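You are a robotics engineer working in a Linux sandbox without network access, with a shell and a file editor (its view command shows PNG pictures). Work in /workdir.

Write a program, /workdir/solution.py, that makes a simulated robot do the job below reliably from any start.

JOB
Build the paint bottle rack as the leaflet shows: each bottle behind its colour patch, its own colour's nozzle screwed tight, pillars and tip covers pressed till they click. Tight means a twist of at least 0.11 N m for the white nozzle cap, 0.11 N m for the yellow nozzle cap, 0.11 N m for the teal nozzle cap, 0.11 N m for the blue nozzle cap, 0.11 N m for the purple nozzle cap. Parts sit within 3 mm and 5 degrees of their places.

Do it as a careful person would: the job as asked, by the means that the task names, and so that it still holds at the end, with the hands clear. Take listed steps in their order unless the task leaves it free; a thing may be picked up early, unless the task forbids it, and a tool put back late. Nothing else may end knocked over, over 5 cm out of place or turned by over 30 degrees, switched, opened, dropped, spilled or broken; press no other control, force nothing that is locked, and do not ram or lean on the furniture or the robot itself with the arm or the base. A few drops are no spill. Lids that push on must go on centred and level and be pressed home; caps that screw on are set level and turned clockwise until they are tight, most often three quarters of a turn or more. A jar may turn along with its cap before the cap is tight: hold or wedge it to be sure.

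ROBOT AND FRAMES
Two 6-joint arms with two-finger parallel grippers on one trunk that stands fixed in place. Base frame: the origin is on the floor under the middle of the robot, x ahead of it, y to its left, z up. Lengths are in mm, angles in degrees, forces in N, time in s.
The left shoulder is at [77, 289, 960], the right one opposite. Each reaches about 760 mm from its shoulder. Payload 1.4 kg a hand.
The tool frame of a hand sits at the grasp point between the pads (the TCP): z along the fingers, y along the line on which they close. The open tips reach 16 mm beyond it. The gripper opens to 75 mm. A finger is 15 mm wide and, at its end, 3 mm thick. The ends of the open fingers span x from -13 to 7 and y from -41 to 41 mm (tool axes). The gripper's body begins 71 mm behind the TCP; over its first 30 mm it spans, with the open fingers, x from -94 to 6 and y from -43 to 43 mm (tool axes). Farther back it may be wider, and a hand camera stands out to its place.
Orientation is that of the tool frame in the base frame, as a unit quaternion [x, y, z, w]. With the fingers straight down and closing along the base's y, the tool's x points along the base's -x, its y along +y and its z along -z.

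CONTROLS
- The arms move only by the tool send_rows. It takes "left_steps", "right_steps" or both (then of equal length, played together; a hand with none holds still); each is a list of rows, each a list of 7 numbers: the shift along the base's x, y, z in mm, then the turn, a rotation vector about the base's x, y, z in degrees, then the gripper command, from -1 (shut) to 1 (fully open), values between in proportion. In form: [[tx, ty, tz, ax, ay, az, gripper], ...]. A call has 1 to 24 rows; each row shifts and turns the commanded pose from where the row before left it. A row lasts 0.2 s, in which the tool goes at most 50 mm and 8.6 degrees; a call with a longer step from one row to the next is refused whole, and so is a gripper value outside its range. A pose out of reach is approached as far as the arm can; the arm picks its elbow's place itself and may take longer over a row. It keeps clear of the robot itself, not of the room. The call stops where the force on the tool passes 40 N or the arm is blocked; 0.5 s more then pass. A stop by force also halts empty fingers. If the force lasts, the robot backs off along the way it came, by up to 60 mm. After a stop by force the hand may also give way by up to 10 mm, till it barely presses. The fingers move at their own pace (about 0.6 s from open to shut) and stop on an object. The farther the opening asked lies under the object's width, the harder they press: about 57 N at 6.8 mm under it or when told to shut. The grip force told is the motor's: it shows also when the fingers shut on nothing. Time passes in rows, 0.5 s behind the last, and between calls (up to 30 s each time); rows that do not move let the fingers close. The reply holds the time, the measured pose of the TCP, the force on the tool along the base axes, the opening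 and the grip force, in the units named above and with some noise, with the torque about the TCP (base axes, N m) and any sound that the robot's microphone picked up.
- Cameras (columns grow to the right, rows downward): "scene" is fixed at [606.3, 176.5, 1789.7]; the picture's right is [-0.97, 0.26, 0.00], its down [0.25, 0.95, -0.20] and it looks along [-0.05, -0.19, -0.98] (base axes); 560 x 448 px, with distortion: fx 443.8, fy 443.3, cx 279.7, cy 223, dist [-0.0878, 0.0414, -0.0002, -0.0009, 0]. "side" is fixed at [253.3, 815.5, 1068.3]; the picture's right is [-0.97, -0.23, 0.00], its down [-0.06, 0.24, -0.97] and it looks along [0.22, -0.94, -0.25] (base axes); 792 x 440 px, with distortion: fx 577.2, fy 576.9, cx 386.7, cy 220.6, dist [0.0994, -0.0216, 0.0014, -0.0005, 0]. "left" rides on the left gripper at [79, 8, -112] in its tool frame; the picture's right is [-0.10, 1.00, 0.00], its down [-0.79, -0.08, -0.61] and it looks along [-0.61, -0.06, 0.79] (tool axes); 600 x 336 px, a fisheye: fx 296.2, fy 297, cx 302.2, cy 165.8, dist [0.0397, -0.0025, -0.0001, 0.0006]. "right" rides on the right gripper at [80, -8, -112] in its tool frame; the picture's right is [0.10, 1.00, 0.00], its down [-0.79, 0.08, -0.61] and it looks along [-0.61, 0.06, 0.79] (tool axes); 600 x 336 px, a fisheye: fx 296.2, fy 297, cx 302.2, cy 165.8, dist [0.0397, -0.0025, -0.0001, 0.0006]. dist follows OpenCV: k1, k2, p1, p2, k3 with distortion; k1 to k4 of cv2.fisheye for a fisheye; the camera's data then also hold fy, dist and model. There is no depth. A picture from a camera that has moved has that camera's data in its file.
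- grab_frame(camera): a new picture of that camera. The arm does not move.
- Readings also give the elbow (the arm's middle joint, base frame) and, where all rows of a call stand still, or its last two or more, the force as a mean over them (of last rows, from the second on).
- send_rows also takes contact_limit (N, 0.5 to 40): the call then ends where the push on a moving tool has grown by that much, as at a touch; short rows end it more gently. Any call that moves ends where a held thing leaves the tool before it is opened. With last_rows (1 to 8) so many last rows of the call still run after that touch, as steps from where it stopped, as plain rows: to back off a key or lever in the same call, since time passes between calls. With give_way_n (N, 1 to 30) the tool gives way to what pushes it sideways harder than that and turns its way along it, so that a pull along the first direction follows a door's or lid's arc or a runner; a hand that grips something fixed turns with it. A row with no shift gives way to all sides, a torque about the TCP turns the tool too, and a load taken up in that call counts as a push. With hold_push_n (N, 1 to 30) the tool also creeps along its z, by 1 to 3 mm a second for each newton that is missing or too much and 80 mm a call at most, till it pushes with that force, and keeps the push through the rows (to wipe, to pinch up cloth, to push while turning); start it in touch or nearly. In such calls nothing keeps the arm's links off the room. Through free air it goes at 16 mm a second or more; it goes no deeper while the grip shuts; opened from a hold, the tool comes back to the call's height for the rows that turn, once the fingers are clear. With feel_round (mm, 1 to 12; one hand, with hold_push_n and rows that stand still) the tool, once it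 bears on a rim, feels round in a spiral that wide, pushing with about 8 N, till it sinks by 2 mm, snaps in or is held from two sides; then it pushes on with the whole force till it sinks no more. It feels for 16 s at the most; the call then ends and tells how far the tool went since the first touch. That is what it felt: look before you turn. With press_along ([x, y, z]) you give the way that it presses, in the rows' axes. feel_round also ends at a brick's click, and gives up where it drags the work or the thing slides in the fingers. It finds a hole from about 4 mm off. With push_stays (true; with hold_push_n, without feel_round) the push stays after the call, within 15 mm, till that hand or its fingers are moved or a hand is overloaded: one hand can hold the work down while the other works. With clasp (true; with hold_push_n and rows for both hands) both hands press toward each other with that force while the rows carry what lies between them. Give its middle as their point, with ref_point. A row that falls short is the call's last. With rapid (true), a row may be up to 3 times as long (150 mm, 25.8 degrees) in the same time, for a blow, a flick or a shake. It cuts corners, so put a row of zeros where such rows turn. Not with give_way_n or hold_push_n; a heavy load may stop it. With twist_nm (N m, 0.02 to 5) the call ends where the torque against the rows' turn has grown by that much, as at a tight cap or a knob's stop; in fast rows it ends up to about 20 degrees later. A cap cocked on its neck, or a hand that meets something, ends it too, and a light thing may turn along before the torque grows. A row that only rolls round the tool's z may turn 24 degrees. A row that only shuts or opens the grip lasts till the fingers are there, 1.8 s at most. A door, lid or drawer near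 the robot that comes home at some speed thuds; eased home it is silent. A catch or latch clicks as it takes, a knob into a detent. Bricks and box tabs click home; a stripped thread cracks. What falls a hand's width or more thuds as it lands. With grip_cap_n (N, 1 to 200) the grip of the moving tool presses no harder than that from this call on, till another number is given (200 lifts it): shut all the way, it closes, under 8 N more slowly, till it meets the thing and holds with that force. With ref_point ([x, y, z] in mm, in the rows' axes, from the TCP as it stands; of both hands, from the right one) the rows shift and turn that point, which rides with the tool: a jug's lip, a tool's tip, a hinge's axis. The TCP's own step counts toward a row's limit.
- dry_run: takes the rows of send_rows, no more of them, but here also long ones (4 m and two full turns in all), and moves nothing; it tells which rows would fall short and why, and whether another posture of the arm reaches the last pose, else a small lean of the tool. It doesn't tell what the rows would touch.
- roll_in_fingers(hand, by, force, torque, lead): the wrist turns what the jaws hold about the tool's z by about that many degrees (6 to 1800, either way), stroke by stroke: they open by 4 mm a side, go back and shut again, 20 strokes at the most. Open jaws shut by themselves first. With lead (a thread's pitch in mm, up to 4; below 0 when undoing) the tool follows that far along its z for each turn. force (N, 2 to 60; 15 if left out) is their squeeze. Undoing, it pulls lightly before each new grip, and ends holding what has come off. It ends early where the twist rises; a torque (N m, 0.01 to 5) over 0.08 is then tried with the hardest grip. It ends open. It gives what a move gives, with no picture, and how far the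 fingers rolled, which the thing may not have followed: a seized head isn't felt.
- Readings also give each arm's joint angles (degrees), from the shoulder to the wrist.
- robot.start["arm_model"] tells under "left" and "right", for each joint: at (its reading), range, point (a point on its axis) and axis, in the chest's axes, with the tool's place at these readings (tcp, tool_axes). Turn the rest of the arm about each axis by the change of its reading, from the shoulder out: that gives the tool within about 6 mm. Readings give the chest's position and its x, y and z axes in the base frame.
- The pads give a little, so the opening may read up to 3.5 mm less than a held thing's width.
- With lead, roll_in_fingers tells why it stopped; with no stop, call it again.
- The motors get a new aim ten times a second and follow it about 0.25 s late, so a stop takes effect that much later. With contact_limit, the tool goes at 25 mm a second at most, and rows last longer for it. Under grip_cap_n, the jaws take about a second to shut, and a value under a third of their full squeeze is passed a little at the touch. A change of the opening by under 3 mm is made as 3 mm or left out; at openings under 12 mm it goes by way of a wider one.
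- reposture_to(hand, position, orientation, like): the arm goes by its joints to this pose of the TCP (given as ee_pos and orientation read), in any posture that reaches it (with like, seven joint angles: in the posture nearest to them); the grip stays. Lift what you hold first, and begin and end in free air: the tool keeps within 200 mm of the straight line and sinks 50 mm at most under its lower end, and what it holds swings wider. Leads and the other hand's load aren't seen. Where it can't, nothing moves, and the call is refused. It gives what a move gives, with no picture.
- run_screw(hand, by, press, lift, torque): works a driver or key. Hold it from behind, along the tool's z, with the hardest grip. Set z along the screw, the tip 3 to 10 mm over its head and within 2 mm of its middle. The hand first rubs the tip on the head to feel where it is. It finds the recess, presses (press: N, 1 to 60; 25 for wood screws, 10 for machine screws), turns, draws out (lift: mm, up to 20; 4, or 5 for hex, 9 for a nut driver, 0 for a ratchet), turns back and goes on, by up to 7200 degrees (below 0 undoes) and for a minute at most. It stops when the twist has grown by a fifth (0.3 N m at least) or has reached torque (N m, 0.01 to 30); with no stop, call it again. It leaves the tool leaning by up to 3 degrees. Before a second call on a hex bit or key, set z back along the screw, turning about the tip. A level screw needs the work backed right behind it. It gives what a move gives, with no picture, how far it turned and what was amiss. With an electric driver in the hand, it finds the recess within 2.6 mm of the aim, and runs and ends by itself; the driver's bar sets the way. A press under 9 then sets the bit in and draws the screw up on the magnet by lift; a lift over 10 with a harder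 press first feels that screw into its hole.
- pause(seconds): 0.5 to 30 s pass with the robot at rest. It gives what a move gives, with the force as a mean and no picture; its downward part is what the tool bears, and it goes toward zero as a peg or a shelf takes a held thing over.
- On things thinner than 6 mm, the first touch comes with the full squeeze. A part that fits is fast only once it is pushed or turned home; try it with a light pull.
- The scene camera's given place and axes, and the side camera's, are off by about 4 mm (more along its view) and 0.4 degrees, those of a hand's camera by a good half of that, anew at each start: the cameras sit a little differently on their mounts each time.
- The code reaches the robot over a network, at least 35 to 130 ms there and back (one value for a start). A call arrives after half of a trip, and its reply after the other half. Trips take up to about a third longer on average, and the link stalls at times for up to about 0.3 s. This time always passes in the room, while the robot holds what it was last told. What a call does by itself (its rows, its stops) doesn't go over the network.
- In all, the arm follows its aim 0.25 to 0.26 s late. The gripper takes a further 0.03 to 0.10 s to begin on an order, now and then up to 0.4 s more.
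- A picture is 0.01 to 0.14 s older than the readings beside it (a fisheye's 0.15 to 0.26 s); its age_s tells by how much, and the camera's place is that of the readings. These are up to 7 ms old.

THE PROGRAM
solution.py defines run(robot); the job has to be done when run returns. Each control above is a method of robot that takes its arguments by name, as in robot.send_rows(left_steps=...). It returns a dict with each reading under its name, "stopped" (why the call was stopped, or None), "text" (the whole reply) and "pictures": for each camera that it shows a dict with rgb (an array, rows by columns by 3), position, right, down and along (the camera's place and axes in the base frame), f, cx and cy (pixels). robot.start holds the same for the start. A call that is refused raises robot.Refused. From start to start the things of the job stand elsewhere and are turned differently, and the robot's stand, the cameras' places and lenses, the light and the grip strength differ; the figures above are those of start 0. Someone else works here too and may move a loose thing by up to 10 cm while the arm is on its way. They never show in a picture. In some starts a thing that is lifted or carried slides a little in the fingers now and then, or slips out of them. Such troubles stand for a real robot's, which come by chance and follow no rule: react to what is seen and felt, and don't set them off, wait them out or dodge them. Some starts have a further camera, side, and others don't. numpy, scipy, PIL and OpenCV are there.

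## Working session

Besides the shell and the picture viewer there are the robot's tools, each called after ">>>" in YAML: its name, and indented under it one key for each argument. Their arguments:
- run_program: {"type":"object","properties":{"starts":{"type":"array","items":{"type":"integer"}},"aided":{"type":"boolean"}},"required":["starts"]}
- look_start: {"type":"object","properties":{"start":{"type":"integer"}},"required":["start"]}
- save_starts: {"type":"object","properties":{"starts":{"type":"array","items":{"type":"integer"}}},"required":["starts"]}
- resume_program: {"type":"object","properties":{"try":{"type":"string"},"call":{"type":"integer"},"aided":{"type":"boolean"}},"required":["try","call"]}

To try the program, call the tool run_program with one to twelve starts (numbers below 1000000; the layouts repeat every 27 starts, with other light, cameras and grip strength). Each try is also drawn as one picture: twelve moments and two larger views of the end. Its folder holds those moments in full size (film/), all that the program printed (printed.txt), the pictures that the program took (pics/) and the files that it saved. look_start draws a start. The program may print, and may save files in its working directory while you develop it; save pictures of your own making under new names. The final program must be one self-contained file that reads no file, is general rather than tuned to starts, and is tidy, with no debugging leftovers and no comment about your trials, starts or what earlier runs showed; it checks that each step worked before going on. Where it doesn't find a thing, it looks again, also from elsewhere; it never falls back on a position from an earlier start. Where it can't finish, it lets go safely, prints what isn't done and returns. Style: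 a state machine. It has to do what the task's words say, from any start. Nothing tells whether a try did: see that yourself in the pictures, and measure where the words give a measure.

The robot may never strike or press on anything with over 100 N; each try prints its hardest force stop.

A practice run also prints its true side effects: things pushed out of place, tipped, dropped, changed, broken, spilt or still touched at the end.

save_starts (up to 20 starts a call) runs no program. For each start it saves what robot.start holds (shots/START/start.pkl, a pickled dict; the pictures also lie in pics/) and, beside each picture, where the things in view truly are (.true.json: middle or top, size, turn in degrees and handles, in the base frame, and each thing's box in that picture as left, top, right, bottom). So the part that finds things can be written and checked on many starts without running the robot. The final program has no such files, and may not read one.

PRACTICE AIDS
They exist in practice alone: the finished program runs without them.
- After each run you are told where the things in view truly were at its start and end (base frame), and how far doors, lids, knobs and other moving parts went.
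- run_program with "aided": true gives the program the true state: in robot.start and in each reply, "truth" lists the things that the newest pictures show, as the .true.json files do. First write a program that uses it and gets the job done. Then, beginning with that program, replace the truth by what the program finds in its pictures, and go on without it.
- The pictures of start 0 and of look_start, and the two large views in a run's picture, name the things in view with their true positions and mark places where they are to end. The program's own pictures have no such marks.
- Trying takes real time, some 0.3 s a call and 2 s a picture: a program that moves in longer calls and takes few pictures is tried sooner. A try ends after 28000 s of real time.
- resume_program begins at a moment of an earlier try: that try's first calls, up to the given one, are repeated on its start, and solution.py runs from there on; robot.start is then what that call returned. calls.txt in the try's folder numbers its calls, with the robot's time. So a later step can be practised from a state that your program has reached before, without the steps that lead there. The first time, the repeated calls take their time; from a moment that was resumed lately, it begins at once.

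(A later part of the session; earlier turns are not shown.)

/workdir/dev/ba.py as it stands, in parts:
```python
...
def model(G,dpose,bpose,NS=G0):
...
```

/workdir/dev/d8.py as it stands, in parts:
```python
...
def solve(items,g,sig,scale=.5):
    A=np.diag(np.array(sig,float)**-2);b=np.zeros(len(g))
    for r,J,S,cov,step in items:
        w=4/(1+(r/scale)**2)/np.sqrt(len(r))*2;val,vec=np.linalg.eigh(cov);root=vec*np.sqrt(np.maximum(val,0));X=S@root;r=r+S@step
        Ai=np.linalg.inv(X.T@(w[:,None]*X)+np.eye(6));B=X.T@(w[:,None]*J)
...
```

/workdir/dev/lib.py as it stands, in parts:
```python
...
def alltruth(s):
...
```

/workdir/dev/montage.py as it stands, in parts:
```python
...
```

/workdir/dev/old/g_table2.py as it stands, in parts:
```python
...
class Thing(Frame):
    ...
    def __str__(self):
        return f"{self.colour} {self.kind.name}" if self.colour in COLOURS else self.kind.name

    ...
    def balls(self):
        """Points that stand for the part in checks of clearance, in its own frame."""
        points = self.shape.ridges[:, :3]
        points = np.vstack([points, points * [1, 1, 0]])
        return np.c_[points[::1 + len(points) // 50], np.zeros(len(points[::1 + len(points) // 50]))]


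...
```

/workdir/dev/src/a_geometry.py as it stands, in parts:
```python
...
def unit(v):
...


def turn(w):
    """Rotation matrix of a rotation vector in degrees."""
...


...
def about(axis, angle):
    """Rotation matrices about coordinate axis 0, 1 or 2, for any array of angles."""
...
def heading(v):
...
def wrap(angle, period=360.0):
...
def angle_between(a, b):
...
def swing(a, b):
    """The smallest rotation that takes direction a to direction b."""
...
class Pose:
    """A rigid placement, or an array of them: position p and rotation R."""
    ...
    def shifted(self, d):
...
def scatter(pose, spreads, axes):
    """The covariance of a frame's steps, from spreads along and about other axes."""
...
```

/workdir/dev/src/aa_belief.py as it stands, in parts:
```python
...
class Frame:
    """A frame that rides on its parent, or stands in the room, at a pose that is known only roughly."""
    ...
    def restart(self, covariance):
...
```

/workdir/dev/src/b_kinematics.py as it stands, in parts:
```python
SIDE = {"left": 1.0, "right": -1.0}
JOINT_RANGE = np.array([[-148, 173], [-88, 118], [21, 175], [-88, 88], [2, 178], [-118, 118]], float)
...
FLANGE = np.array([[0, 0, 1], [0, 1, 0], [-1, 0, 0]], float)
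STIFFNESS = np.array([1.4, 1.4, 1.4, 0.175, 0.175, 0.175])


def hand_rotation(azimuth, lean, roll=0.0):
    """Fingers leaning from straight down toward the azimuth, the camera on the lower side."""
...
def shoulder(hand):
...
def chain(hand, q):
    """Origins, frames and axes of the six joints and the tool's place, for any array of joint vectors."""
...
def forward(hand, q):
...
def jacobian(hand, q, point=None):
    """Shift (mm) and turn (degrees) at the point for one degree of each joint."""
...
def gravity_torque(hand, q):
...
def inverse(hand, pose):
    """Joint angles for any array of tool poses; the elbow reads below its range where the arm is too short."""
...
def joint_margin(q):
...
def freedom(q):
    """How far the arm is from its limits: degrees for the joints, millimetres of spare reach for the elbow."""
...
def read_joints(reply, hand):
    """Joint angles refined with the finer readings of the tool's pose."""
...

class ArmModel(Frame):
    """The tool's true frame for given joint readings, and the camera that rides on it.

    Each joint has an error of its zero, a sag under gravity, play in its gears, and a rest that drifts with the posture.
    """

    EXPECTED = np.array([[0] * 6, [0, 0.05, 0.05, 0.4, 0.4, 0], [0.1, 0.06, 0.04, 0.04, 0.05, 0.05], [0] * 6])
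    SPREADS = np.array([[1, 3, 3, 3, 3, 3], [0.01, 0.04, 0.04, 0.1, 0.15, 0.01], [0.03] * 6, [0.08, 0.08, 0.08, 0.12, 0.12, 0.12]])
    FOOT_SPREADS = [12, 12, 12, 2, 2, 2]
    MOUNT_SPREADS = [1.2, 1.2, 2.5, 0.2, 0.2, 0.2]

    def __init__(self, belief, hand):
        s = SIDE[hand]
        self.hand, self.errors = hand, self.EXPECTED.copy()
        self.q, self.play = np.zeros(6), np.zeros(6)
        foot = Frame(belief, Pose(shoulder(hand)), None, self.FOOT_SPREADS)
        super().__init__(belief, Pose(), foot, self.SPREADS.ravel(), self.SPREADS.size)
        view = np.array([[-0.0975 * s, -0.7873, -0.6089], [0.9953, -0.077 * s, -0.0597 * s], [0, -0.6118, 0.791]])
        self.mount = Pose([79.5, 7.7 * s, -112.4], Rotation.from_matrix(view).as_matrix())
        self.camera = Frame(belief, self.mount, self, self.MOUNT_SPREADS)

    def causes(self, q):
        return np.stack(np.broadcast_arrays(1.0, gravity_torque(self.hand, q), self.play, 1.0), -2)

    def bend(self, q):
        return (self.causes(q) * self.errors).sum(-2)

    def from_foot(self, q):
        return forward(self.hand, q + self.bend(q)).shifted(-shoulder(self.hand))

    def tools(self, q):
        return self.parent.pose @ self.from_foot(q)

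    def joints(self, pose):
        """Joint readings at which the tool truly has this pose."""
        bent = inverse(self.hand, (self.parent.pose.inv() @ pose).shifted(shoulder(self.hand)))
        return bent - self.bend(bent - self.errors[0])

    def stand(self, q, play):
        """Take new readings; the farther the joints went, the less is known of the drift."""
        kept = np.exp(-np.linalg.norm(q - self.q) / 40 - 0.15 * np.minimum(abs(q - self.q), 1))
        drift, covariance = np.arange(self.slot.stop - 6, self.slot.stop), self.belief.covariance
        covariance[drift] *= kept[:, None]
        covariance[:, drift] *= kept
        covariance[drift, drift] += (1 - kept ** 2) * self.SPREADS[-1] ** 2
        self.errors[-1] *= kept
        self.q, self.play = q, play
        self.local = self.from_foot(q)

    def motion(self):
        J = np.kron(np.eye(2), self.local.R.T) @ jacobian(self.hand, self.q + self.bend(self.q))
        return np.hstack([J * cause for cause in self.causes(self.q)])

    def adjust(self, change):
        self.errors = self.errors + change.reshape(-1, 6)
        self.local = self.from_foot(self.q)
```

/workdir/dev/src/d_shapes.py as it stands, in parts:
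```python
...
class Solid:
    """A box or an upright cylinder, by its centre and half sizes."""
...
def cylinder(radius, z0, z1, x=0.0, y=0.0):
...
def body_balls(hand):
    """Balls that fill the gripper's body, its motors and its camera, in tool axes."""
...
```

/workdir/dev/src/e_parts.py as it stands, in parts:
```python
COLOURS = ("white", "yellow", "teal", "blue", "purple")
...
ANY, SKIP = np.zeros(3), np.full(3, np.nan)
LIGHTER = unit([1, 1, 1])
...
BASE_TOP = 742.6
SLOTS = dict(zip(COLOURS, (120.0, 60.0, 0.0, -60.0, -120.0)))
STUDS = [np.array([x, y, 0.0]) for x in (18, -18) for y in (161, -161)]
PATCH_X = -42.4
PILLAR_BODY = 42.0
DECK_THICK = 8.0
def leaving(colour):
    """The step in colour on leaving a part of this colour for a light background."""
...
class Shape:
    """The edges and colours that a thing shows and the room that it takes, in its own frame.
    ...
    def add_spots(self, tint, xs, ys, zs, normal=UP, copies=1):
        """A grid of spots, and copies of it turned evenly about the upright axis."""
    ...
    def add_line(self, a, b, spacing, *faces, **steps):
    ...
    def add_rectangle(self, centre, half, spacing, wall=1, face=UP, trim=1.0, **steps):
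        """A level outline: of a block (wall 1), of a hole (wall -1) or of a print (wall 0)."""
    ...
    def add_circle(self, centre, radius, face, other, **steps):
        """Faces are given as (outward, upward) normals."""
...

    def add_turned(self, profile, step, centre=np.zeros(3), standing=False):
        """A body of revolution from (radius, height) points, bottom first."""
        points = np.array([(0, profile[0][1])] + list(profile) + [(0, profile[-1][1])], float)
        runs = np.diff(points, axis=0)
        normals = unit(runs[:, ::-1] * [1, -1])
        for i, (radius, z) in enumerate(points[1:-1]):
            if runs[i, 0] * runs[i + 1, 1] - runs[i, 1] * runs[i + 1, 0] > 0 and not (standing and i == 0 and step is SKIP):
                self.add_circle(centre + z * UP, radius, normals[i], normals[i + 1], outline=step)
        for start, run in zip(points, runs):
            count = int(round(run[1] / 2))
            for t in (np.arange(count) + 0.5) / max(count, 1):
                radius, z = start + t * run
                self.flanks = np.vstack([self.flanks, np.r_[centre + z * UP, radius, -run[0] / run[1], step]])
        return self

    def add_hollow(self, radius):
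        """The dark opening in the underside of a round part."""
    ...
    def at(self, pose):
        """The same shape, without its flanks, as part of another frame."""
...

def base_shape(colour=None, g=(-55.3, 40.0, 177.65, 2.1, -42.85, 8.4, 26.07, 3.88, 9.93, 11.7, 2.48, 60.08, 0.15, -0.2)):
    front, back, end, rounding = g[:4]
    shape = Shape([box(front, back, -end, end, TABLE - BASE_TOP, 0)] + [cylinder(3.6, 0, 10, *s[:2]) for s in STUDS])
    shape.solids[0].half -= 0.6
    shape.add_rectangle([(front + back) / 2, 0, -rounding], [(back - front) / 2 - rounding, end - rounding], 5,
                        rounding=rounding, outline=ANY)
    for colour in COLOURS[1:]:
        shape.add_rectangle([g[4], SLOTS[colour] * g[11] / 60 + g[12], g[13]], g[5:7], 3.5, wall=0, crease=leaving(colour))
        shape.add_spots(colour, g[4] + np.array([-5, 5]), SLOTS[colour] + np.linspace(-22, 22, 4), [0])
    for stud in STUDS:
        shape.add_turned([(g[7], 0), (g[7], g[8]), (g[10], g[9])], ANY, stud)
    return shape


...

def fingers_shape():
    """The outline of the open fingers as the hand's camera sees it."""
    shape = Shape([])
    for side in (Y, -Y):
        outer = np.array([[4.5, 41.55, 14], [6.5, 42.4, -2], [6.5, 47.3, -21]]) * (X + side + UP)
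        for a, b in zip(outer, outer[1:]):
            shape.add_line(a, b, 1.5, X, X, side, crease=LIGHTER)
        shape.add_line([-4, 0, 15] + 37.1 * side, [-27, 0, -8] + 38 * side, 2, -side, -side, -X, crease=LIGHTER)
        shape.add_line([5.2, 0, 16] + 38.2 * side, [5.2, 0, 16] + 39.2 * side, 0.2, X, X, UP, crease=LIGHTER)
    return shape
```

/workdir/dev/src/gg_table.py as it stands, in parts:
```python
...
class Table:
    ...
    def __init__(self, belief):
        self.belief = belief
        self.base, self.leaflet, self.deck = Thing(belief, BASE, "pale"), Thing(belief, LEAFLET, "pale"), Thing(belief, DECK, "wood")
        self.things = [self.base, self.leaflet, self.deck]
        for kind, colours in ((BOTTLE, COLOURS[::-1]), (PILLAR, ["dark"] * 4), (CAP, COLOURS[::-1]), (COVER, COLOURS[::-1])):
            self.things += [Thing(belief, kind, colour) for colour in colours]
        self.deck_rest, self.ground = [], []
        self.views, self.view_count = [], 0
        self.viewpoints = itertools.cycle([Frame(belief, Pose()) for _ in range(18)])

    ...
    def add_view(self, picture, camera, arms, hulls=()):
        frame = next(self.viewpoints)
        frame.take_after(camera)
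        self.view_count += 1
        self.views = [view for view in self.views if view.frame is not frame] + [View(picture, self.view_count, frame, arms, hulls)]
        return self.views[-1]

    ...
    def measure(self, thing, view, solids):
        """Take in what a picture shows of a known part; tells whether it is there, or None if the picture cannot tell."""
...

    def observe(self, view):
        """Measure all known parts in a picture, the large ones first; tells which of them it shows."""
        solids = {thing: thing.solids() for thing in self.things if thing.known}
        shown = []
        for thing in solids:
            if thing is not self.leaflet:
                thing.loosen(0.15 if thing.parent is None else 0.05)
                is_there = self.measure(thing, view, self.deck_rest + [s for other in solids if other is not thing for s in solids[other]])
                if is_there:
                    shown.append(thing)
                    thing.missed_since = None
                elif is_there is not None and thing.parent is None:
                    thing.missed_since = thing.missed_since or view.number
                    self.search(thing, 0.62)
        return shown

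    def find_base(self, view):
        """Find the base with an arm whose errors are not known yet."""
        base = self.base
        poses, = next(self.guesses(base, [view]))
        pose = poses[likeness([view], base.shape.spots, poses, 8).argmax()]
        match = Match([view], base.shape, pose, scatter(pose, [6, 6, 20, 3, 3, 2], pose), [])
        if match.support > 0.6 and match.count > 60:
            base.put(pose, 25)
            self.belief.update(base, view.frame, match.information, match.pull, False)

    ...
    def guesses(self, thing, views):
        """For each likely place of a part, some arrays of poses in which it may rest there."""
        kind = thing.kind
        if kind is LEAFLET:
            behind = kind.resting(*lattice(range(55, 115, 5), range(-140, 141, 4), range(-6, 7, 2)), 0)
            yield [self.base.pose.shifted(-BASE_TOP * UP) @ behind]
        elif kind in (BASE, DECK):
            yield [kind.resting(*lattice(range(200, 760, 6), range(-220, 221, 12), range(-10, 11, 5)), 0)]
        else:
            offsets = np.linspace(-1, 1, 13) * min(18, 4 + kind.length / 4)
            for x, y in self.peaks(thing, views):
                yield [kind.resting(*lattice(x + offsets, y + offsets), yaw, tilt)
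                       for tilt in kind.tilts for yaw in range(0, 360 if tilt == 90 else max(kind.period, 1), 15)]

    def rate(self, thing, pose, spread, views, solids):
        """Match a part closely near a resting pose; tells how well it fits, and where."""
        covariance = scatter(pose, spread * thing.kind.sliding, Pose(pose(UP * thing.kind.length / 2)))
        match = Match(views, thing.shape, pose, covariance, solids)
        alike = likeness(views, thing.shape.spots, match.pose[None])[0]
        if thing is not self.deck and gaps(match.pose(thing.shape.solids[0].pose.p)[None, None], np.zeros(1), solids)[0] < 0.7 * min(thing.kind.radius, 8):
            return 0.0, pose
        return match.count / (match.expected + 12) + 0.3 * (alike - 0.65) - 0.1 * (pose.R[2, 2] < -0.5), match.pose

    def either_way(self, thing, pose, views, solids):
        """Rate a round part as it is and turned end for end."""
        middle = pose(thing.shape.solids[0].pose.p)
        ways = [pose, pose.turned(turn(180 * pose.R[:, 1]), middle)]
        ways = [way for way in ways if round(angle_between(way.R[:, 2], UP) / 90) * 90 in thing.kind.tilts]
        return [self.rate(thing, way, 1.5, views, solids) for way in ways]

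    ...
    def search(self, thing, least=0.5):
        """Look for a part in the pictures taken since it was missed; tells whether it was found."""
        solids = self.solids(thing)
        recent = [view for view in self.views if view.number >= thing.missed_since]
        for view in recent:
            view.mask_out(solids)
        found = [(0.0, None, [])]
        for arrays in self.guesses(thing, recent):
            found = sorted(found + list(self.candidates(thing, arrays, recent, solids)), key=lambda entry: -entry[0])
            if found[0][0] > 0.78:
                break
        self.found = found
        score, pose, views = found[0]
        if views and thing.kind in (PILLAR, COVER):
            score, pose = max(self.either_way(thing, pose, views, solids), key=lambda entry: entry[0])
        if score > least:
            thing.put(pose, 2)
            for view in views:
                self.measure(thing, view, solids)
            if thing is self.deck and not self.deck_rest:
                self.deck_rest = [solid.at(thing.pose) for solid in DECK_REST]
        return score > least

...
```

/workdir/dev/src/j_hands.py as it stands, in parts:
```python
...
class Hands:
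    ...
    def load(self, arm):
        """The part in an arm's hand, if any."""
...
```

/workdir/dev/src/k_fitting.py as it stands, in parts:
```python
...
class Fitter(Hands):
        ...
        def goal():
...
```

View /workdir/dev/v/m.png

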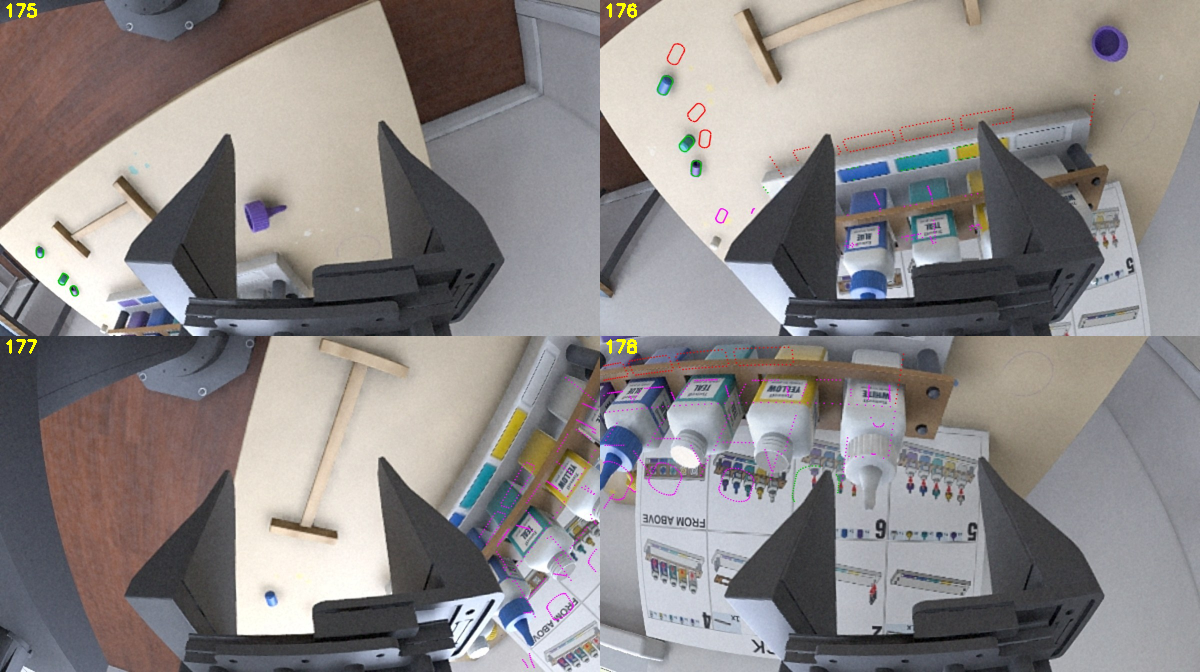

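```bash
cd /workdir; cp -r dev/src dev/old/src_028; python - <<'EOF'
import re
p='/workdir/dev/src/b_kinematics.py';s=open(p).read()
s=s.replace("STIFFNESS = np.array([1.4, 1.4, 1.4, 0.175, 0.175, 0.175])\n","STIFFNESS = np.array([1.4, 1.4, 1.4, 0.175, 0.175, 0.175])  # N m a degree\nFRICTION = np.array([0.23, 1.2, 0.65, 0.6, 0.55, 0.55])  # degrees by which a command has to lead a joint to move it\nGEAR_PLAY = 0.16\n")
s=s[:s.index("class ArmModel")]+'''class ArmModel(Frame):
    """The tool's true frame for given joint readings, and the camera that rides on it.

    Each joint has an error of its zero, a give under load, play in its gears, and a rest that drifts with the posture.
    """

    EXPECTED = np.array([[0] * 6, [0.06, 0.05, 0.045, 0.38, 0.5, 0.4], [0.14, 0.01, 0.01, 0.01, 0.02, 0.02], [0] * 6])
    SPREADS = np.array([[1, 3, 3, 3, 3, 3], [0.03, 0.02, 0.025, 0.1, 0.15, 0.15], [0.03, 0.02, 0.02, 0.02, 0.02, 0.02],
                        [0.08, 0.08, 0.08, 0.12, 0.12, 0.12]])
    FOOT_SPREADS = [12, 12, 12, 2, 2, 2]
    MOUNT_SPREADS = [1.2, 1.2, 2.5, 0.2, 0.2, 0.2]

    def __init__(self, belief, hand):
        s = SIDE[hand]
        self.hand, self.errors = hand, self.EXPECTED.copy()
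        self.q, self.play, self.strain = np.zeros((3, 6))
        foot = Frame(belief, Pose(shoulder(hand)), None, self.FOOT_SPREADS)
        super().__init__(belief, Pose(), foot, self.SPREADS.ravel(), self.SPREADS.size)
        view = np.array([[-0.0975 * s, -0.7873, -0.6089], [0.9953, -0.077 * s, -0.0597 * s], [0, -0.6118, 0.791]])
        self.mount = Pose([79.5, 7.7 * s, -112.4], Rotation.from_matrix(view).as_matrix())
        self.camera = Frame(belief, self.mount, self, self.MOUNT_SPREADS)

    def causes(self, q, strain):
        return np.stack(np.broadcast_arrays(1.0, gravity_torque(self.hand, q) - strain, self.play, 1.0), -2)

    def bend(self, q, strain=0.0):
        """True joint angles less their readings, when the motors push with this much torque beyond the arm's weight."""
        return (self.causes(q, strain) * self.errors).sum(-2)

    def from_foot(self, q, strain=0.0):
        return forward(self.hand, q + self.bend(q, strain)).shifted(-shoulder(self.hand))

    def tools(self, q):
        return self.parent.pose @ self.from_foot(q)

    def joints(self, pose):
        """Joint readings at which the tool truly has this pose."""
        bent = inverse(self.hand, (self.parent.pose.inv() @ pose).shifted(shoulder(self.hand)))
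        return bent - self.bend(bent - self.errors[0])

    def lost_motion(self, way):
        """How far each motor has to turn the given way before its link follows."""
        return self.errors[2] * (way + abs(way) * self.play)

    def stand(self, q, strain, last_way=0.0):
        """Take new readings; the farther the joints went, the less is known of the drift."""
        went = abs(q - self.q)
        kept = np.exp(-np.linalg.norm(went) / 40 - np.minimum(went, 0.2))
        drift, covariance = np.arange(self.slot.stop - 6, self.slot.stop), self.belief.covariance
        covariance[drift] *= kept[:, None]
        covariance[:, drift] *= kept
        covariance[drift, drift] += (1 - kept ** 2) * self.SPREADS[-1] ** 2
        self.errors[-1] *= kept
        self.play = np.where(last_way, -last_way, np.clip(self.play - (q - self.q) / GEAR_PLAY, -1, 1))
        self.q, self.strain = q, strain
        self.local = self.from_foot(q, strain)

    def motion(self):
        J = np.kron(np.eye(2), self.local.R.T) @ jacobian(self.hand, self.q + self.bend(self.q))
        return np.hstack([J * cause for cause in self.causes(self.q, self.strain)])

    def adjust(self, change):
        self.errors = self.errors + change.reshape(-1, 6)
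        self.local = self.from_foot(self.q, self.strain)
'''
open(p,'w').write(s)
EOF
cat > dev/src/c_arm.py <<'EOF'
class Trouble(Exception):
    """A step did not work out; the state machine decides what to do next."""


class Arm:
    """Moves one arm along true poses, allowing for the friction in its soft joints."""

    def __init__(self, robot, belief, hand):
        self.robot, self.hand = robot, hand
        self.model = ArmModel(belief, hand)
        self.command, self.bias = read_joints(robot.start, hand), np.zeros(6)
        self.weight = 0.0
        self.asked_opening = self.held_width = 75.0
        self.heard = ""
        self.read(robot.start)

    @property
    def q(self):
        return self.model.q

    @property
    def pose(self):
        return self.model.pose

    @property
    def opening(self):
        return self.reply[self.hand + "_grip_width"]

    @property
    def grip(self):
        return float(np.clip(self.asked_opening / 37.5 - 1, -1, 1))

    @property
    def is_holding(self):
        return self.grip == -1 and self.opening > 0.5 * self.held_width

    @property
    def azimuth(self):
        return wrap(heading(self.pose.R[:, 1]) - 90)

    def read(self, reply):
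        self.reply, q = reply, read_joints(reply, self.hand)
        self.model.stand(q, STIFFNESS * (self.command - q))
        self.heard += " ".join(line for line in reply["text"].splitlines() if "heard" in line)
        return reply

    def rows(self, rows, **options):
        """Send rows; tells whether a twist that was asked for ended them. Any other stop is a trouble."""
        for i in range(0, len(rows), 24):
            stopped = self.read(self.robot.send_rows(**{self.hand + "_steps": rows[i:i + 24]}, **options))["stopped"]
            if stopped:
                self.resync()
                if "twist_nm" not in options or "torque" not in stopped:
                    raise Trouble(stopped)
                return True
        return False

    def still(self, count):
        return [[0.0] * 6 + [self.grip]] * count

    def drive(self, commands, rest=1, **options):
        """Send joint commands, one to a row."""
        rows = []
        for q in np.clip(commands, JOINT_RANGE[:, 0] + 0.5, JOINT_RANGE[:, 1] - 0.5):
            for parts in itertools.count(1):
                poses = forward(self.hand, np.linspace(self.command, q, parts + 1))
                steps = np.array([poses[i].to(poses[i + 1]) for i in range(parts)])
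                if (np.linalg.norm(steps.reshape(-1, 2, 3), axis=2) < [48, 8.4]).all():
                    break
            rows += [step + [self.grip] for step in steps.tolist()]
            self.command = q
        return self.rows(rows + self.still(rest), **options)

    def resync(self):
        """Put the command where the arm stands."""
        tool = forward(self.hand, self.q)
        self.command = self.q
        with contextlib.suppress(self.robot.Refused):
            self.read(self.robot.reposture_to(hand=self.hand, position=tool.p.tolist(), like=self.reply[self.hand + "_joint angles"],
                                              orientation=Rotation.from_matrix(tool.R).as_quat().tolist()))

    def settle(self):
        for _ in range(6):
            before = self.q
            self.read(self.robot.pause(seconds=0.5))
            if abs(self.q - before).max() < 0.15:
                break

    def spring(self, q, force, point=(0, 0, 0)):
        """How far the command has to lie beyond the joints for a force at a point of the tool."""
        J = jacobian(self.hand, q, forward(self.hand, q)(point))
        return np.degrees(J[:3].T @ force) / 1000 / STIFFNESS

    def aim(self, q, way):
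        """The command that brings each joint to q from the given way; way 0 leaves it at rest."""
        return q + self.bias + way * FRICTION + self.model.lost_motion(way) + self.spring(q, self.weight * UP)

    def relax(self):
        self.drive([self.aim(self.q, 0)], rest=0)

    def follow(self, path, rest=1, is_free=True, **options):
        """Go along joint readings, one to a row. In free air, learn from how far the joints trail their command."""
        commands, anchor, way = [], self.q, np.zeros(6)
        went_far = np.ptp(np.vstack([self.q, path]), axis=0) > 0.8
        for q in path:
            moving = abs(q - anchor) > 0.12
            way, anchor = np.where(moving, np.sign(q - anchor), way), np.where(moving, q, anchor)
            commands.append(self.aim(q, way))
        if self.drive(commands, rest, **options):
            return True
        self.model.stand(self.q, self.model.strain, way * went_far)
        if is_free and rest:
            excess = self.command - self.aim(self.q, way)
            self.bias = np.clip(self.bias + 0.2 * went_far * np.clip(excess, -0.6, 0.6), -0.6, 0.6)
            if (abs(self.command - self.q) > FRICTION + 1.8).any():
                self.resync()
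        return False

    def move(self, goal, step=25.0, **options):
        """Go along a straight line of the tool."""
        start = self.pose
        way = start.to(goal)
        count = 1 + int(max(np.linalg.norm(way[:3]) / step, np.linalg.norm(way[3:]) / 6))
        shares = np.outer(np.arange(1, count + 1) / count, way)
        path = self.model.joints(Pose(start.p + shares[:, :3], turn(shares[:, 3:]) @ start.R))
        if joint_margin(path[-1]) < 0.5:
            raise Trouble("out of reach")
        self.follow(path, **options)

    def rise(self, height):
        """Go straight up, or as far up as the joints allow."""
        path = self.model.joints(Pose(self.pose.p + np.outer(np.arange(height, 0, -10)[::-1], UP), self.pose.R))
        self.follow(np.clip(path, JOINT_RANGE[:, 0] + 1, JOINT_RANGE[:, 1] - 1), rest=2)

    def miss(self, held, goal):
        """How far a frame that rides with the tool is from the goal, and how each joint changes that."""
        nominal = forward(self.hand, self.q)
        J = jacobian(self.hand, self.q, nominal(held.p))
        return (self.pose @ held).to(goal), np.kron(np.eye(2), self.pose.R @ nominal.R.T) @ J

    def correction(self, held, goal, weights, gap, tolerance):
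        """The turns of as few joints as may be, after which the shoulder alone can lower a held frame through the gap onto the goal."""
        miss, J = self.miss(held, goal)
        weights = np.r_[1, 1, 1, weights]
        A, b = J * weights[:, None], miss * weights
        for joints, allowed in (([1], tolerance), ([1, 3, 4, 5], 0.7 * tolerance), (range(6), np.inf)):
            need = np.zeros(6)
            need[joints] = np.linalg.solve(A[:, joints].T @ A[:, joints] + 0.02 * np.eye(len(joints)), A[:, joints].T @ b)
            if np.linalg.norm(A @ need - b) < allowed:
                break
        need[1] += gap / J[2, 1]
        effect = np.linalg.norm(A - np.outer(A[:, 1], A[:, 1] @ A) / (A[:, 1] @ A[:, 1]), axis=0)
        effect[1] = 0.5 * tolerance * abs(J[2, 1]) / max(0.5 * gap, 2)
        return need * (abs(need) * effect > 0.5 * tolerance)

    def line_up(self, *target):
        """Inch the joints till no correction is needed."""
        extra, last = np.zeros(6), np.zeros(6)
        for _ in range(10):
            need = self.correction(*target)
            way = np.sign(need)
            if not way.any():
                break
            extra, before = np.where(way == last, extra, 0), self.q
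            self.drive([self.aim(self.q + need + way * extra, way)])
            extra, last = np.where(way * (self.q - before) < 0.08, extra + 0.15, 0), way

    def dip(self, held, goal, beyond):
        """Move a held frame with the shoulder alone, to the goal's height and some way beyond."""
        miss, J = self.miss(held, goal)
        angle, shoulder_only = (miss[2] - beyond) / J[2, 1], np.eye(6)[1]
        angles = np.linspace(0, angle, 2 + int(abs(miss[2] - beyond) / 3))[1:]
        self.drive([self.aim(self.q + a * shoulder_only, np.sign(angle) * shoulder_only) for a in angles])

    def lower(self, held, goal):
        """Bring a held frame to the goal's height with the shoulder alone."""
        for attempt in range(5):
            if -1.2 < self.miss(held, goal)[0][2] < 2.2:
                break
            self.dip(held, goal, 0.6 * attempt - 0.6)

    def press(self, goal, point, force):
        """Aim at the goal and push down on a point of the tool with this force, without leaning the hand."""
        q = self.model.joints(goal)
        push = 1.07 * self.spring(q, -force * UP, point)
        self.drive(np.linspace(self.command, self.aim(q, np.tanh(push) / 2) + push, 4)[1:], rest=2)

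    def set_opening(self, width, force=200):
        self.asked_opening = width
        self.rows(self.still(1), grip_cap_n=force)

    def solids(self):
        origins = chain(self.hand, self.q)[0]
        links = [Solid(Pose((a + b) / 2, swing(UP, b - a)), [50, 50, np.linalg.norm(b - a) / 2 + 40], True)
                 for a, b in (origins[1:3], origins[2:4])]
        return links + [box(-94, 100, -50, 50, -240, 16).at(self.pose)]
EOF
OMP_NUM_THREADS=1 python - <<'EOF'
exec(open('/workdir/dev/lib.py').read())
from collections import Counter
print(Counter((t['name'].split()[-1],t['tilt']) for s in range(27) for t in alltruth(s)))
R=[]
f=open('/workdir/runs/029_start1/record.pkl','rb')
r=pickle.load(f)[2];print(type(r['left_joint angles']),r['left_joint angles'])
EOF
```

```text
Counter({('bottle', 0): 135, ('cap', 90): 79, ('pillar', 90): 75, ('cover', 0): 62, ('pillar', 0): 33, ('deck', 0): 27, ('cover', 90): 19, ('cap', 0): 2})
<class 'list'> [34.1, 20.8, 0.0, 88.5, 70.3, 89.5, 33.4]
```

```bash
cd /workdir; python - <<'EOF'
p='/workdir/dev/src/e_parts.py';s=open(p).read()
a=s.index("def base_shape");b=s.index("def fingers_shape")
s=s[:a]+'''def base_shape():
    shape = Shape([box(-54.7, 39.4, -177, 177, TABLE - BASE_TOP, -0.6)] + [cylinder(3.6, 0, 10, *stud[:2]) for stud in STUDS])
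    shape.add_rectangle([-7.65, 0, -2.1], [45.55, 175.55], 5, rounding=2.1, outline=ANY)
    for colour in COLOURS[1:]:
        shape.add_rectangle([-42.85, 1.0013 * SLOTS[colour] + 0.15, -0.2], [8.4, 26.07], 3.5, wall=0, crease=leaving(colour))
        shape.add_spots(colour, [-48, -38], SLOTS[colour] + np.linspace(-22, 22, 4), [0])
    for stud in STUDS:
        shape.add_turned([(3.88, 0), (3.88, 9.93), (2.48, 11.7)], ANY, stud)
    return shape


def deck_shape():
    bars = [box(-29, 29, y + 21.3, y + 38.7, 0, DECK_THICK) for y in (-120, -60, 0, 60)]
    rails = [box(x - 3.85, x + 3.85, -174, 174, 0, DECK_THICK) for x in (-25.15, 25.15)]
    shape = Shape(bars + rails + [box(-29, 29, y - 16.35, y + 16.35, 0, DECK_THICK) for y in (-157.65, 157.65)])
    top = DECK_THICK * UP
    shape.add_rectangle(top, [28.85, 174.1], 6, outline=unit([-0.5, 0, 1]), crease=-LIGHTER)
    for y in SLOTS.values():
        shape.add_rectangle(top + y * Y, [21.35, 21.35], 6, wall=-1, trim=2, crease=-LIGHTER)
    for stud in STUDS:
        shape.add_circle(top + stud, 4.6, (0, 1), (-1, 0), crease=-LIGHTER)
    shape.add_spots("wood", [-25, 25], range(-120, 121, 30), [DECK_THICK])
    return shape.add_spots("wood", [-10, 10], [26, 34, 86, 94, 147, 158, 169], [DECK_THICK], copies=2)


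def pillar_shape():
    shape = Shape([cylinder(8.85, 0, PILLAR_BODY), cylinder(3.92, PILLAR_BODY, 52.3)])
    shape.add_spots("dark", [7.5], [0], np.linspace(2, 40, 5), X, 10).add_spots("dark", [2], [0], [45, 48, 51], X, 5)
    return shape.add_turned([(8.85, 0), (8.85, PILLAR_BODY), (3.92, PILLAR_BODY), (3.92, 51.85), (2.05, 53.8)], LIGHTER)


def cap_shape(colour):
    shape = Shape([cylinder(15.3, 0, 16.6), cylinder(3, 16.1, 40.7)])
    shape.add_spots(colour, [14], [0], [2, 8, 15], X, 14).add_spots(colour, [10], [0], [17], UP, 8)
    shape.add_spots(colour, [1.5], [0], [23, 29, 34, 39], X, 5).add_hollow(12.3)
    profile = [(15.3, 0), (15.3, 16.1), (14, 17.9), (5.7, 17.9), (3.27, 30.3), (2.8, 39.7), (1.2, 42.5)]
    return shape.add_turned(profile, leaving(colour))


def cover_shape(colour):
    shape = Shape([cylinder(6.7, 0, 17.8)])
    shape.add_spots(colour, [5.6], [0], np.linspace(1.3, 17, 4), X, 10).add_spots(colour, [3], [0], [18.2], UP, 8).add_hollow(5.0)
    return shape.add_turned([(6.7, 0), (6.7, 17.3), (4.6, 19.2)], leaving(colour))


def bottle_shape(colour):
    """A square bottle with rounded corners and a foil over its neck; the paint shows up to a certain level."""
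    half, rounding, shoulder = 19.5, 4.9, 86
    shape = Shape([box(-18.3, 18.3, -18.3, 18.3, 0, shoulder + 3), cylinder(11.65, shoulder, 108.8)])
    for a, b in ((X, Y), (Y, -X), (-X, -Y), (-Y, X)):
        corner = (half - rounding) * (a + b)
        shape.add_line(corner + 3 * UP, corner + shoulder * UP, 4, a, b, b - a, rounding=rounding, outline=ANY)
        if colour != "white":
            for z, way in ((78.3, UP), (2.5, -UP)):
                middle, end = half * a + z * UP, (half - rounding - 1) * b
                shape.add_line(middle - end, middle + end, 3, a, a, way, crease=leaving(colour))
    shape.add_rectangle(3.6 * UP, [half - 3.6] * 2, 3, face=-UP, trim=4, rounding=3.6, outline=ANY)
    shape.add_spots("pale" if colour == "white" else colour, [19], [-14, 0, 14], [7, 20, 74], X, 4)
    shape.add_spots("pale", [18], [-13, 0, 13], [87], [1, 0, 1], 4)
    return shape.add_turned([(11.65, 95.8), (11.65, 108.8)], ANY)


def leaflet_shape():
    """The sheet on its stand, known by its outline and by the dark picture of the rack from above."""
    half = 206.6
    face = Shape([box(0, 262, -half, half, -6, 0)])
    face.add_rectangle([131, 0, 0], [131, half], 20, wall=0, crease=ANY)
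    face.add_rectangle([56.4, -146.3, 0], [12.1, 45.6], 4, wall=0, crease=LIGHTER)
    face.add_spots("bare", [48, 64], np.linspace(-186, -104, 9), [0]).add_spots("pale", [37, 75], np.linspace(-186, -104, 5), [0])
    face.add_spots("pale", [48, 56, 64], [-201, -196], [0]).add_spots("pale", [12], np.linspace(-200, 200, 9), [0])
    face.add_spots("bare", [12, 24, 36], [-213, 213], [0]).add_spots("pale", [24, 36], [-201, 201], [0])
    shape = face.at(Pose([0, 0, 3.9], about(1, -54.8)))
    shape.solids += [box(8, 40, -half, half, 0, 14), box(40, 125, -half, half, 0, 60)]
    return shape


'''+s[b:]
s=s.replace("PATCH_X = -42.4\n","")
s=s.replace("def add_turned(self, profile, step, centre=np.zeros(3), standing=False):","def add_turned(self, profile, step, centre=np.zeros(3)):")
s=s.replace(" > 0 and not (standing and i == 0 and step is SKIP):"," > 0:")
open(p,'w').write(s)
EOF
cat > dev/src/g_kinds.py <<'EOF'
TIP = np.array([1.25, 0.0, 11.0])


class Kind:
    """A sort of part: its shape and size, the turn after which it looks the same (0 if round), and how it may rest.

    The rests give the height of its middle for each tilt: standing (0), lying (about 90) or on its head (180).
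    """

    def __init__(self, name, shape, radius, length, period, swivel, rests, level=TABLE):
        self.name, self.shape, self.radius, self.length = name, shape, radius, length
        self.period, self.rests, self.level = period, rests, level
        self.sliding = np.array([1, 1, 0.02, 0.02, 0.02, swivel])
        self.middle = UP * length / 2

    def resting(self, x, y, yaw, tilt, level=None):
        x, y, yaw = np.broadcast_arrays(x, y, yaw)
        R = about(2, yaw) @ about(1, tilt)
        return Pose(np.stack([x, y, np.full(x.shape, (level or self.level) + self.rests[tilt])], -1) - R @ self.middle, R)

    def settled(self, pose):
        """The resting pose that is most like this one."""
        tilt = min(self.rests, key=lambda tilt: abs(tilt - angle_between(pose.R[:, 2], UP)))
        return self.resting(*pose(self.middle)[:2], heading(pose.R[:, 2 if tilt % 180 else 0]), tilt)


BASE = Kind("base", base_shape, 48.0, 0.0, 360, 0.4, {0: 0.0}, BASE_TOP)
LEAFLET = Kind("leaflet", leaflet_shape, 60.0, 0.0, 360, 0.4, {0: 0.0})
DECK = Kind("deck", deck_shape, 8.7, DECK_THICK, 180, 0.4, {0: DECK_THICK / 2}, TABLE + 14)
PILLAR = Kind("pillar", pillar_shape, 8.85, 53.8, 0, 2.5, {0: 26.9, 90: 8.85})
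BOTTLE = Kind("bottle", bottle_shape, 19.5, 108.8, 90, 2.5, {0: 54.4, 90: 19.5})
CAP = Kind("cap", cap_shape, 15.3, 42.5, 0, 2.5, {0: 21.25, 90: 15.3, 117.5: 10.9})
COVER = Kind("cover", cover_shape, 6.7, 19.2, 0, 3.0, {0: 9.6, 90: 6.7, 180: 9.6})


class Thing(Frame):
    """One part. It rests in the room, or rides on a hand or on the part that it is fitted to."""

    def __init__(self, belief, kind, colour=None):
        super().__init__(belief, Pose())
        self.kind, self.colour = kind, colour
        self.shape = kind.shape(colour) if colour else kind.shape()
        self.known = False
        self.missed_since, self.seen_in = 0, 0  # numbers of pictures

    def __str__(self):
        return f"{self.colour} {self.kind.name}" if self.colour else self.kind.name

    @property
    def centre(self):
        return self.pose(self.kind.middle)

    def leeway(self):
        """The covariance of the steps by which the part may have moved unnoticed, to be scaled as needed."""
        if isinstance(self.parent, ArmModel):
            return scatter(self.pose, [1, 0.1, 1, 0.3, 3, 0.3], self.parent.pose @ Pose(TIP))
        if self.parent is None:
            return scatter(self.pose, self.kind.sliding, Pose(self.centre))
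        return scatter(self.pose, [0.5, 0.5, 0.5, *self.kind.sliding[5] * np.array([0.25, 0.25, 0.5])], Pose(self.pose.p))

    def loosen(self, scale):
        self.belief.covariance[self.slot, self.slot] += scale ** 2 * self.leeway()

    def put(self, pose, scale, parent=None):
        """Believe the part to be about at this pose."""
        self.parent, self.known, self.missed_since = parent, True, None
        self.local = pose if parent is None else parent.pose.inv() @ pose
        self.restart(scale ** 2 * self.leeway())

    def solids(self):
        pose = self.pose
        return [solid.at(pose) for solid in self.shape.solids]

    def corners(self):
        """Points that stand for the part in checks of clearance, in its own frame."""
        return np.vstack([solid.corners() for solid in self.shape.solids])
EOF
python - <<'EOF'
p='/workdir/dev/src/gg_table.py';s=open(p).read()
def rep(a,b,n=1):
    global s
    assert s.count(a)>=1,a
    s=s.replace(a,b)
rep('''Thing(belief, BASE, "pale"), Thing(belief, LEAFLET, "pale"), Thing(belief, DECK, "wood")''','''(Thing(belief, kind) for kind in (BASE, LEAFLET, DECK))''')
rep('''(PILLAR, ["dark"] * 4)''','''(PILLAR, [None] * 4)''')
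rep('''itertools.cycle([Frame(belief, Pose()) for _ in range(18)])''','''[Frame(belief, Pose()) for _ in range(18)]''')
rep('''frame = next(self.viewpoints)''','''frame = self.viewpoints[self.view_count % len(self.viewpoints)]''')
a=s.index("    def observe");b=s.index("    def find_base")
s=s[:a]+'''    def observe(self, view):
        """Measure all known parts in a picture, the large ones first; tells which are there and which are clearly not."""
        solids = {thing: thing.solids() for thing in self.things if thing.known}
        verdicts = {True: [], False: [], None: []}
        for thing in solids:
            if thing is not self.leaflet:
                thing.loosen(0.15 if thing.parent is None else 0.05)
                others = [solid for other in solids if other is not thing for solid in solids[other]]
                verdicts[self.measure(thing, view, self.deck_rest + others)].append(thing)
        for thing in verdicts[True]:
            thing.missed_since, thing.seen_in = None, view.number
        return verdicts[True], verdicts[False]

'''+s[b:]
rep('''for tilt in kind.tilts for yaw in range(0, 360 if tilt == 90 else max(kind.period, 1), 15)]''','''for tilt in kind.rests for yaw in range(0, 360 if tilt % 180 else max(kind.period, 1), 15)]''')
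rep('''Pose(pose(UP * thing.kind.length / 2))''','''Pose(pose(thing.kind.middle))''')
rep('''* 90 in thing.kind.tilts]''','''* 90 in thing.kind.rests]''')
rep('''0.1 * (pose.R[2, 2] < -0.5)''','''0.08 * (pose.R[2, 2] < -0.3)''')
rep('''        self.found = found\n''','')
rep('''            thing.put(pose, 2)
''','''            thing.put(pose, 2)
            thing.seen_in = self.view_count
''')
open(p,'w').write(s)
EOF
```

```text
(no output)
```

```bash
cd /workdir; export OMP_NUM_THREADS=1; python - <<'EOF'
import os;os.environ['MODS']='abcd'
exec(open('/workdir/dev/lib.py').read())
TIP=np.array([1.25,0,11.]);B=body_balls('right')
for h in (15.3,19,22,25):
  for roll in (0,15,25):
    out=[]
    for lean in (48,51,54,57,60,63,66):
        best=0
        for az in (0,):
            R=hand_rotation(az,lean,roll);d=np.arange(680,760,.5)
            P=Pose(shoulder('right')*[1,1,0]+np.c_[d,0*d,0*d+720+h]-R@TIP,np.tile(R,(len(d),1,1)))
            q=inverse('right',P);ok=freedom(q)>1.2
        low=(P[0](B[:,:3])[:,2]-B[:,3]).min()-720
        out.append('%d:%.0f(%.0f)'%(lean,d[ok].max(),low))
    print(h,roll,' '.join(out))
EOF
```

```text
15.3 0 48:690(26) 51:700(17) 54:709(9) 57:718(0) 60:726(-8) 63:732(-17) 66:739(-25)
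15.3 15 48:691(25) 51:700(16) 54:710(8) 57:718(-1) 60:726(-10) 63:733(-18) 66:739(-27)
15.3 25 48:692(27) 51:702(18) 54:711(10) 57:720(1) 60:727(-7) 63:734(-16) 66:740(-24)
19 0 48:690(30) 51:700(21) 54:710(13) 57:718(4) 60:726(-5) 63:733(-13) 66:740(-21)
19 15 48:691(29) 51:701(20) 54:710(11) 57:718(3) 60:726(-6) 63:734(-14) 66:740(-23)
19 25 48:692(31) 51:702(22) 54:712(14) 57:720(5) 60:728(-3) 63:734(-12) 66:740(-20)
22 0 48:690(33) 51:700(24) 54:710(16) 57:718(7) 60:726(-2) 63:734(-10) 66:740(-18)
22 15 48:691(32) 51:701(23) 54:710(14) 57:719(6) 60:727(-3) 63:734(-11) 66:740(-20)
22 25 48:692(34) 51:702(25) 54:712(17) 57:720(8) 60:728(-0) 63:734(-9) 66:740(-17)
25 0 48:690(36) 51:700(27) 54:710(19) 57:718(10) 60:726(1) 63:734(-7) 66:740(-15)
25 15 48:692(35) 51:701(26) 54:710(17) 57:719(9) 60:727(0) 63:734(-8) 66:740(-17)
25 25 48:693(37) 51:702(28) 54:712(20) 57:720(11) 60:728(3) 63:735(-6) 66:741(-14)
```

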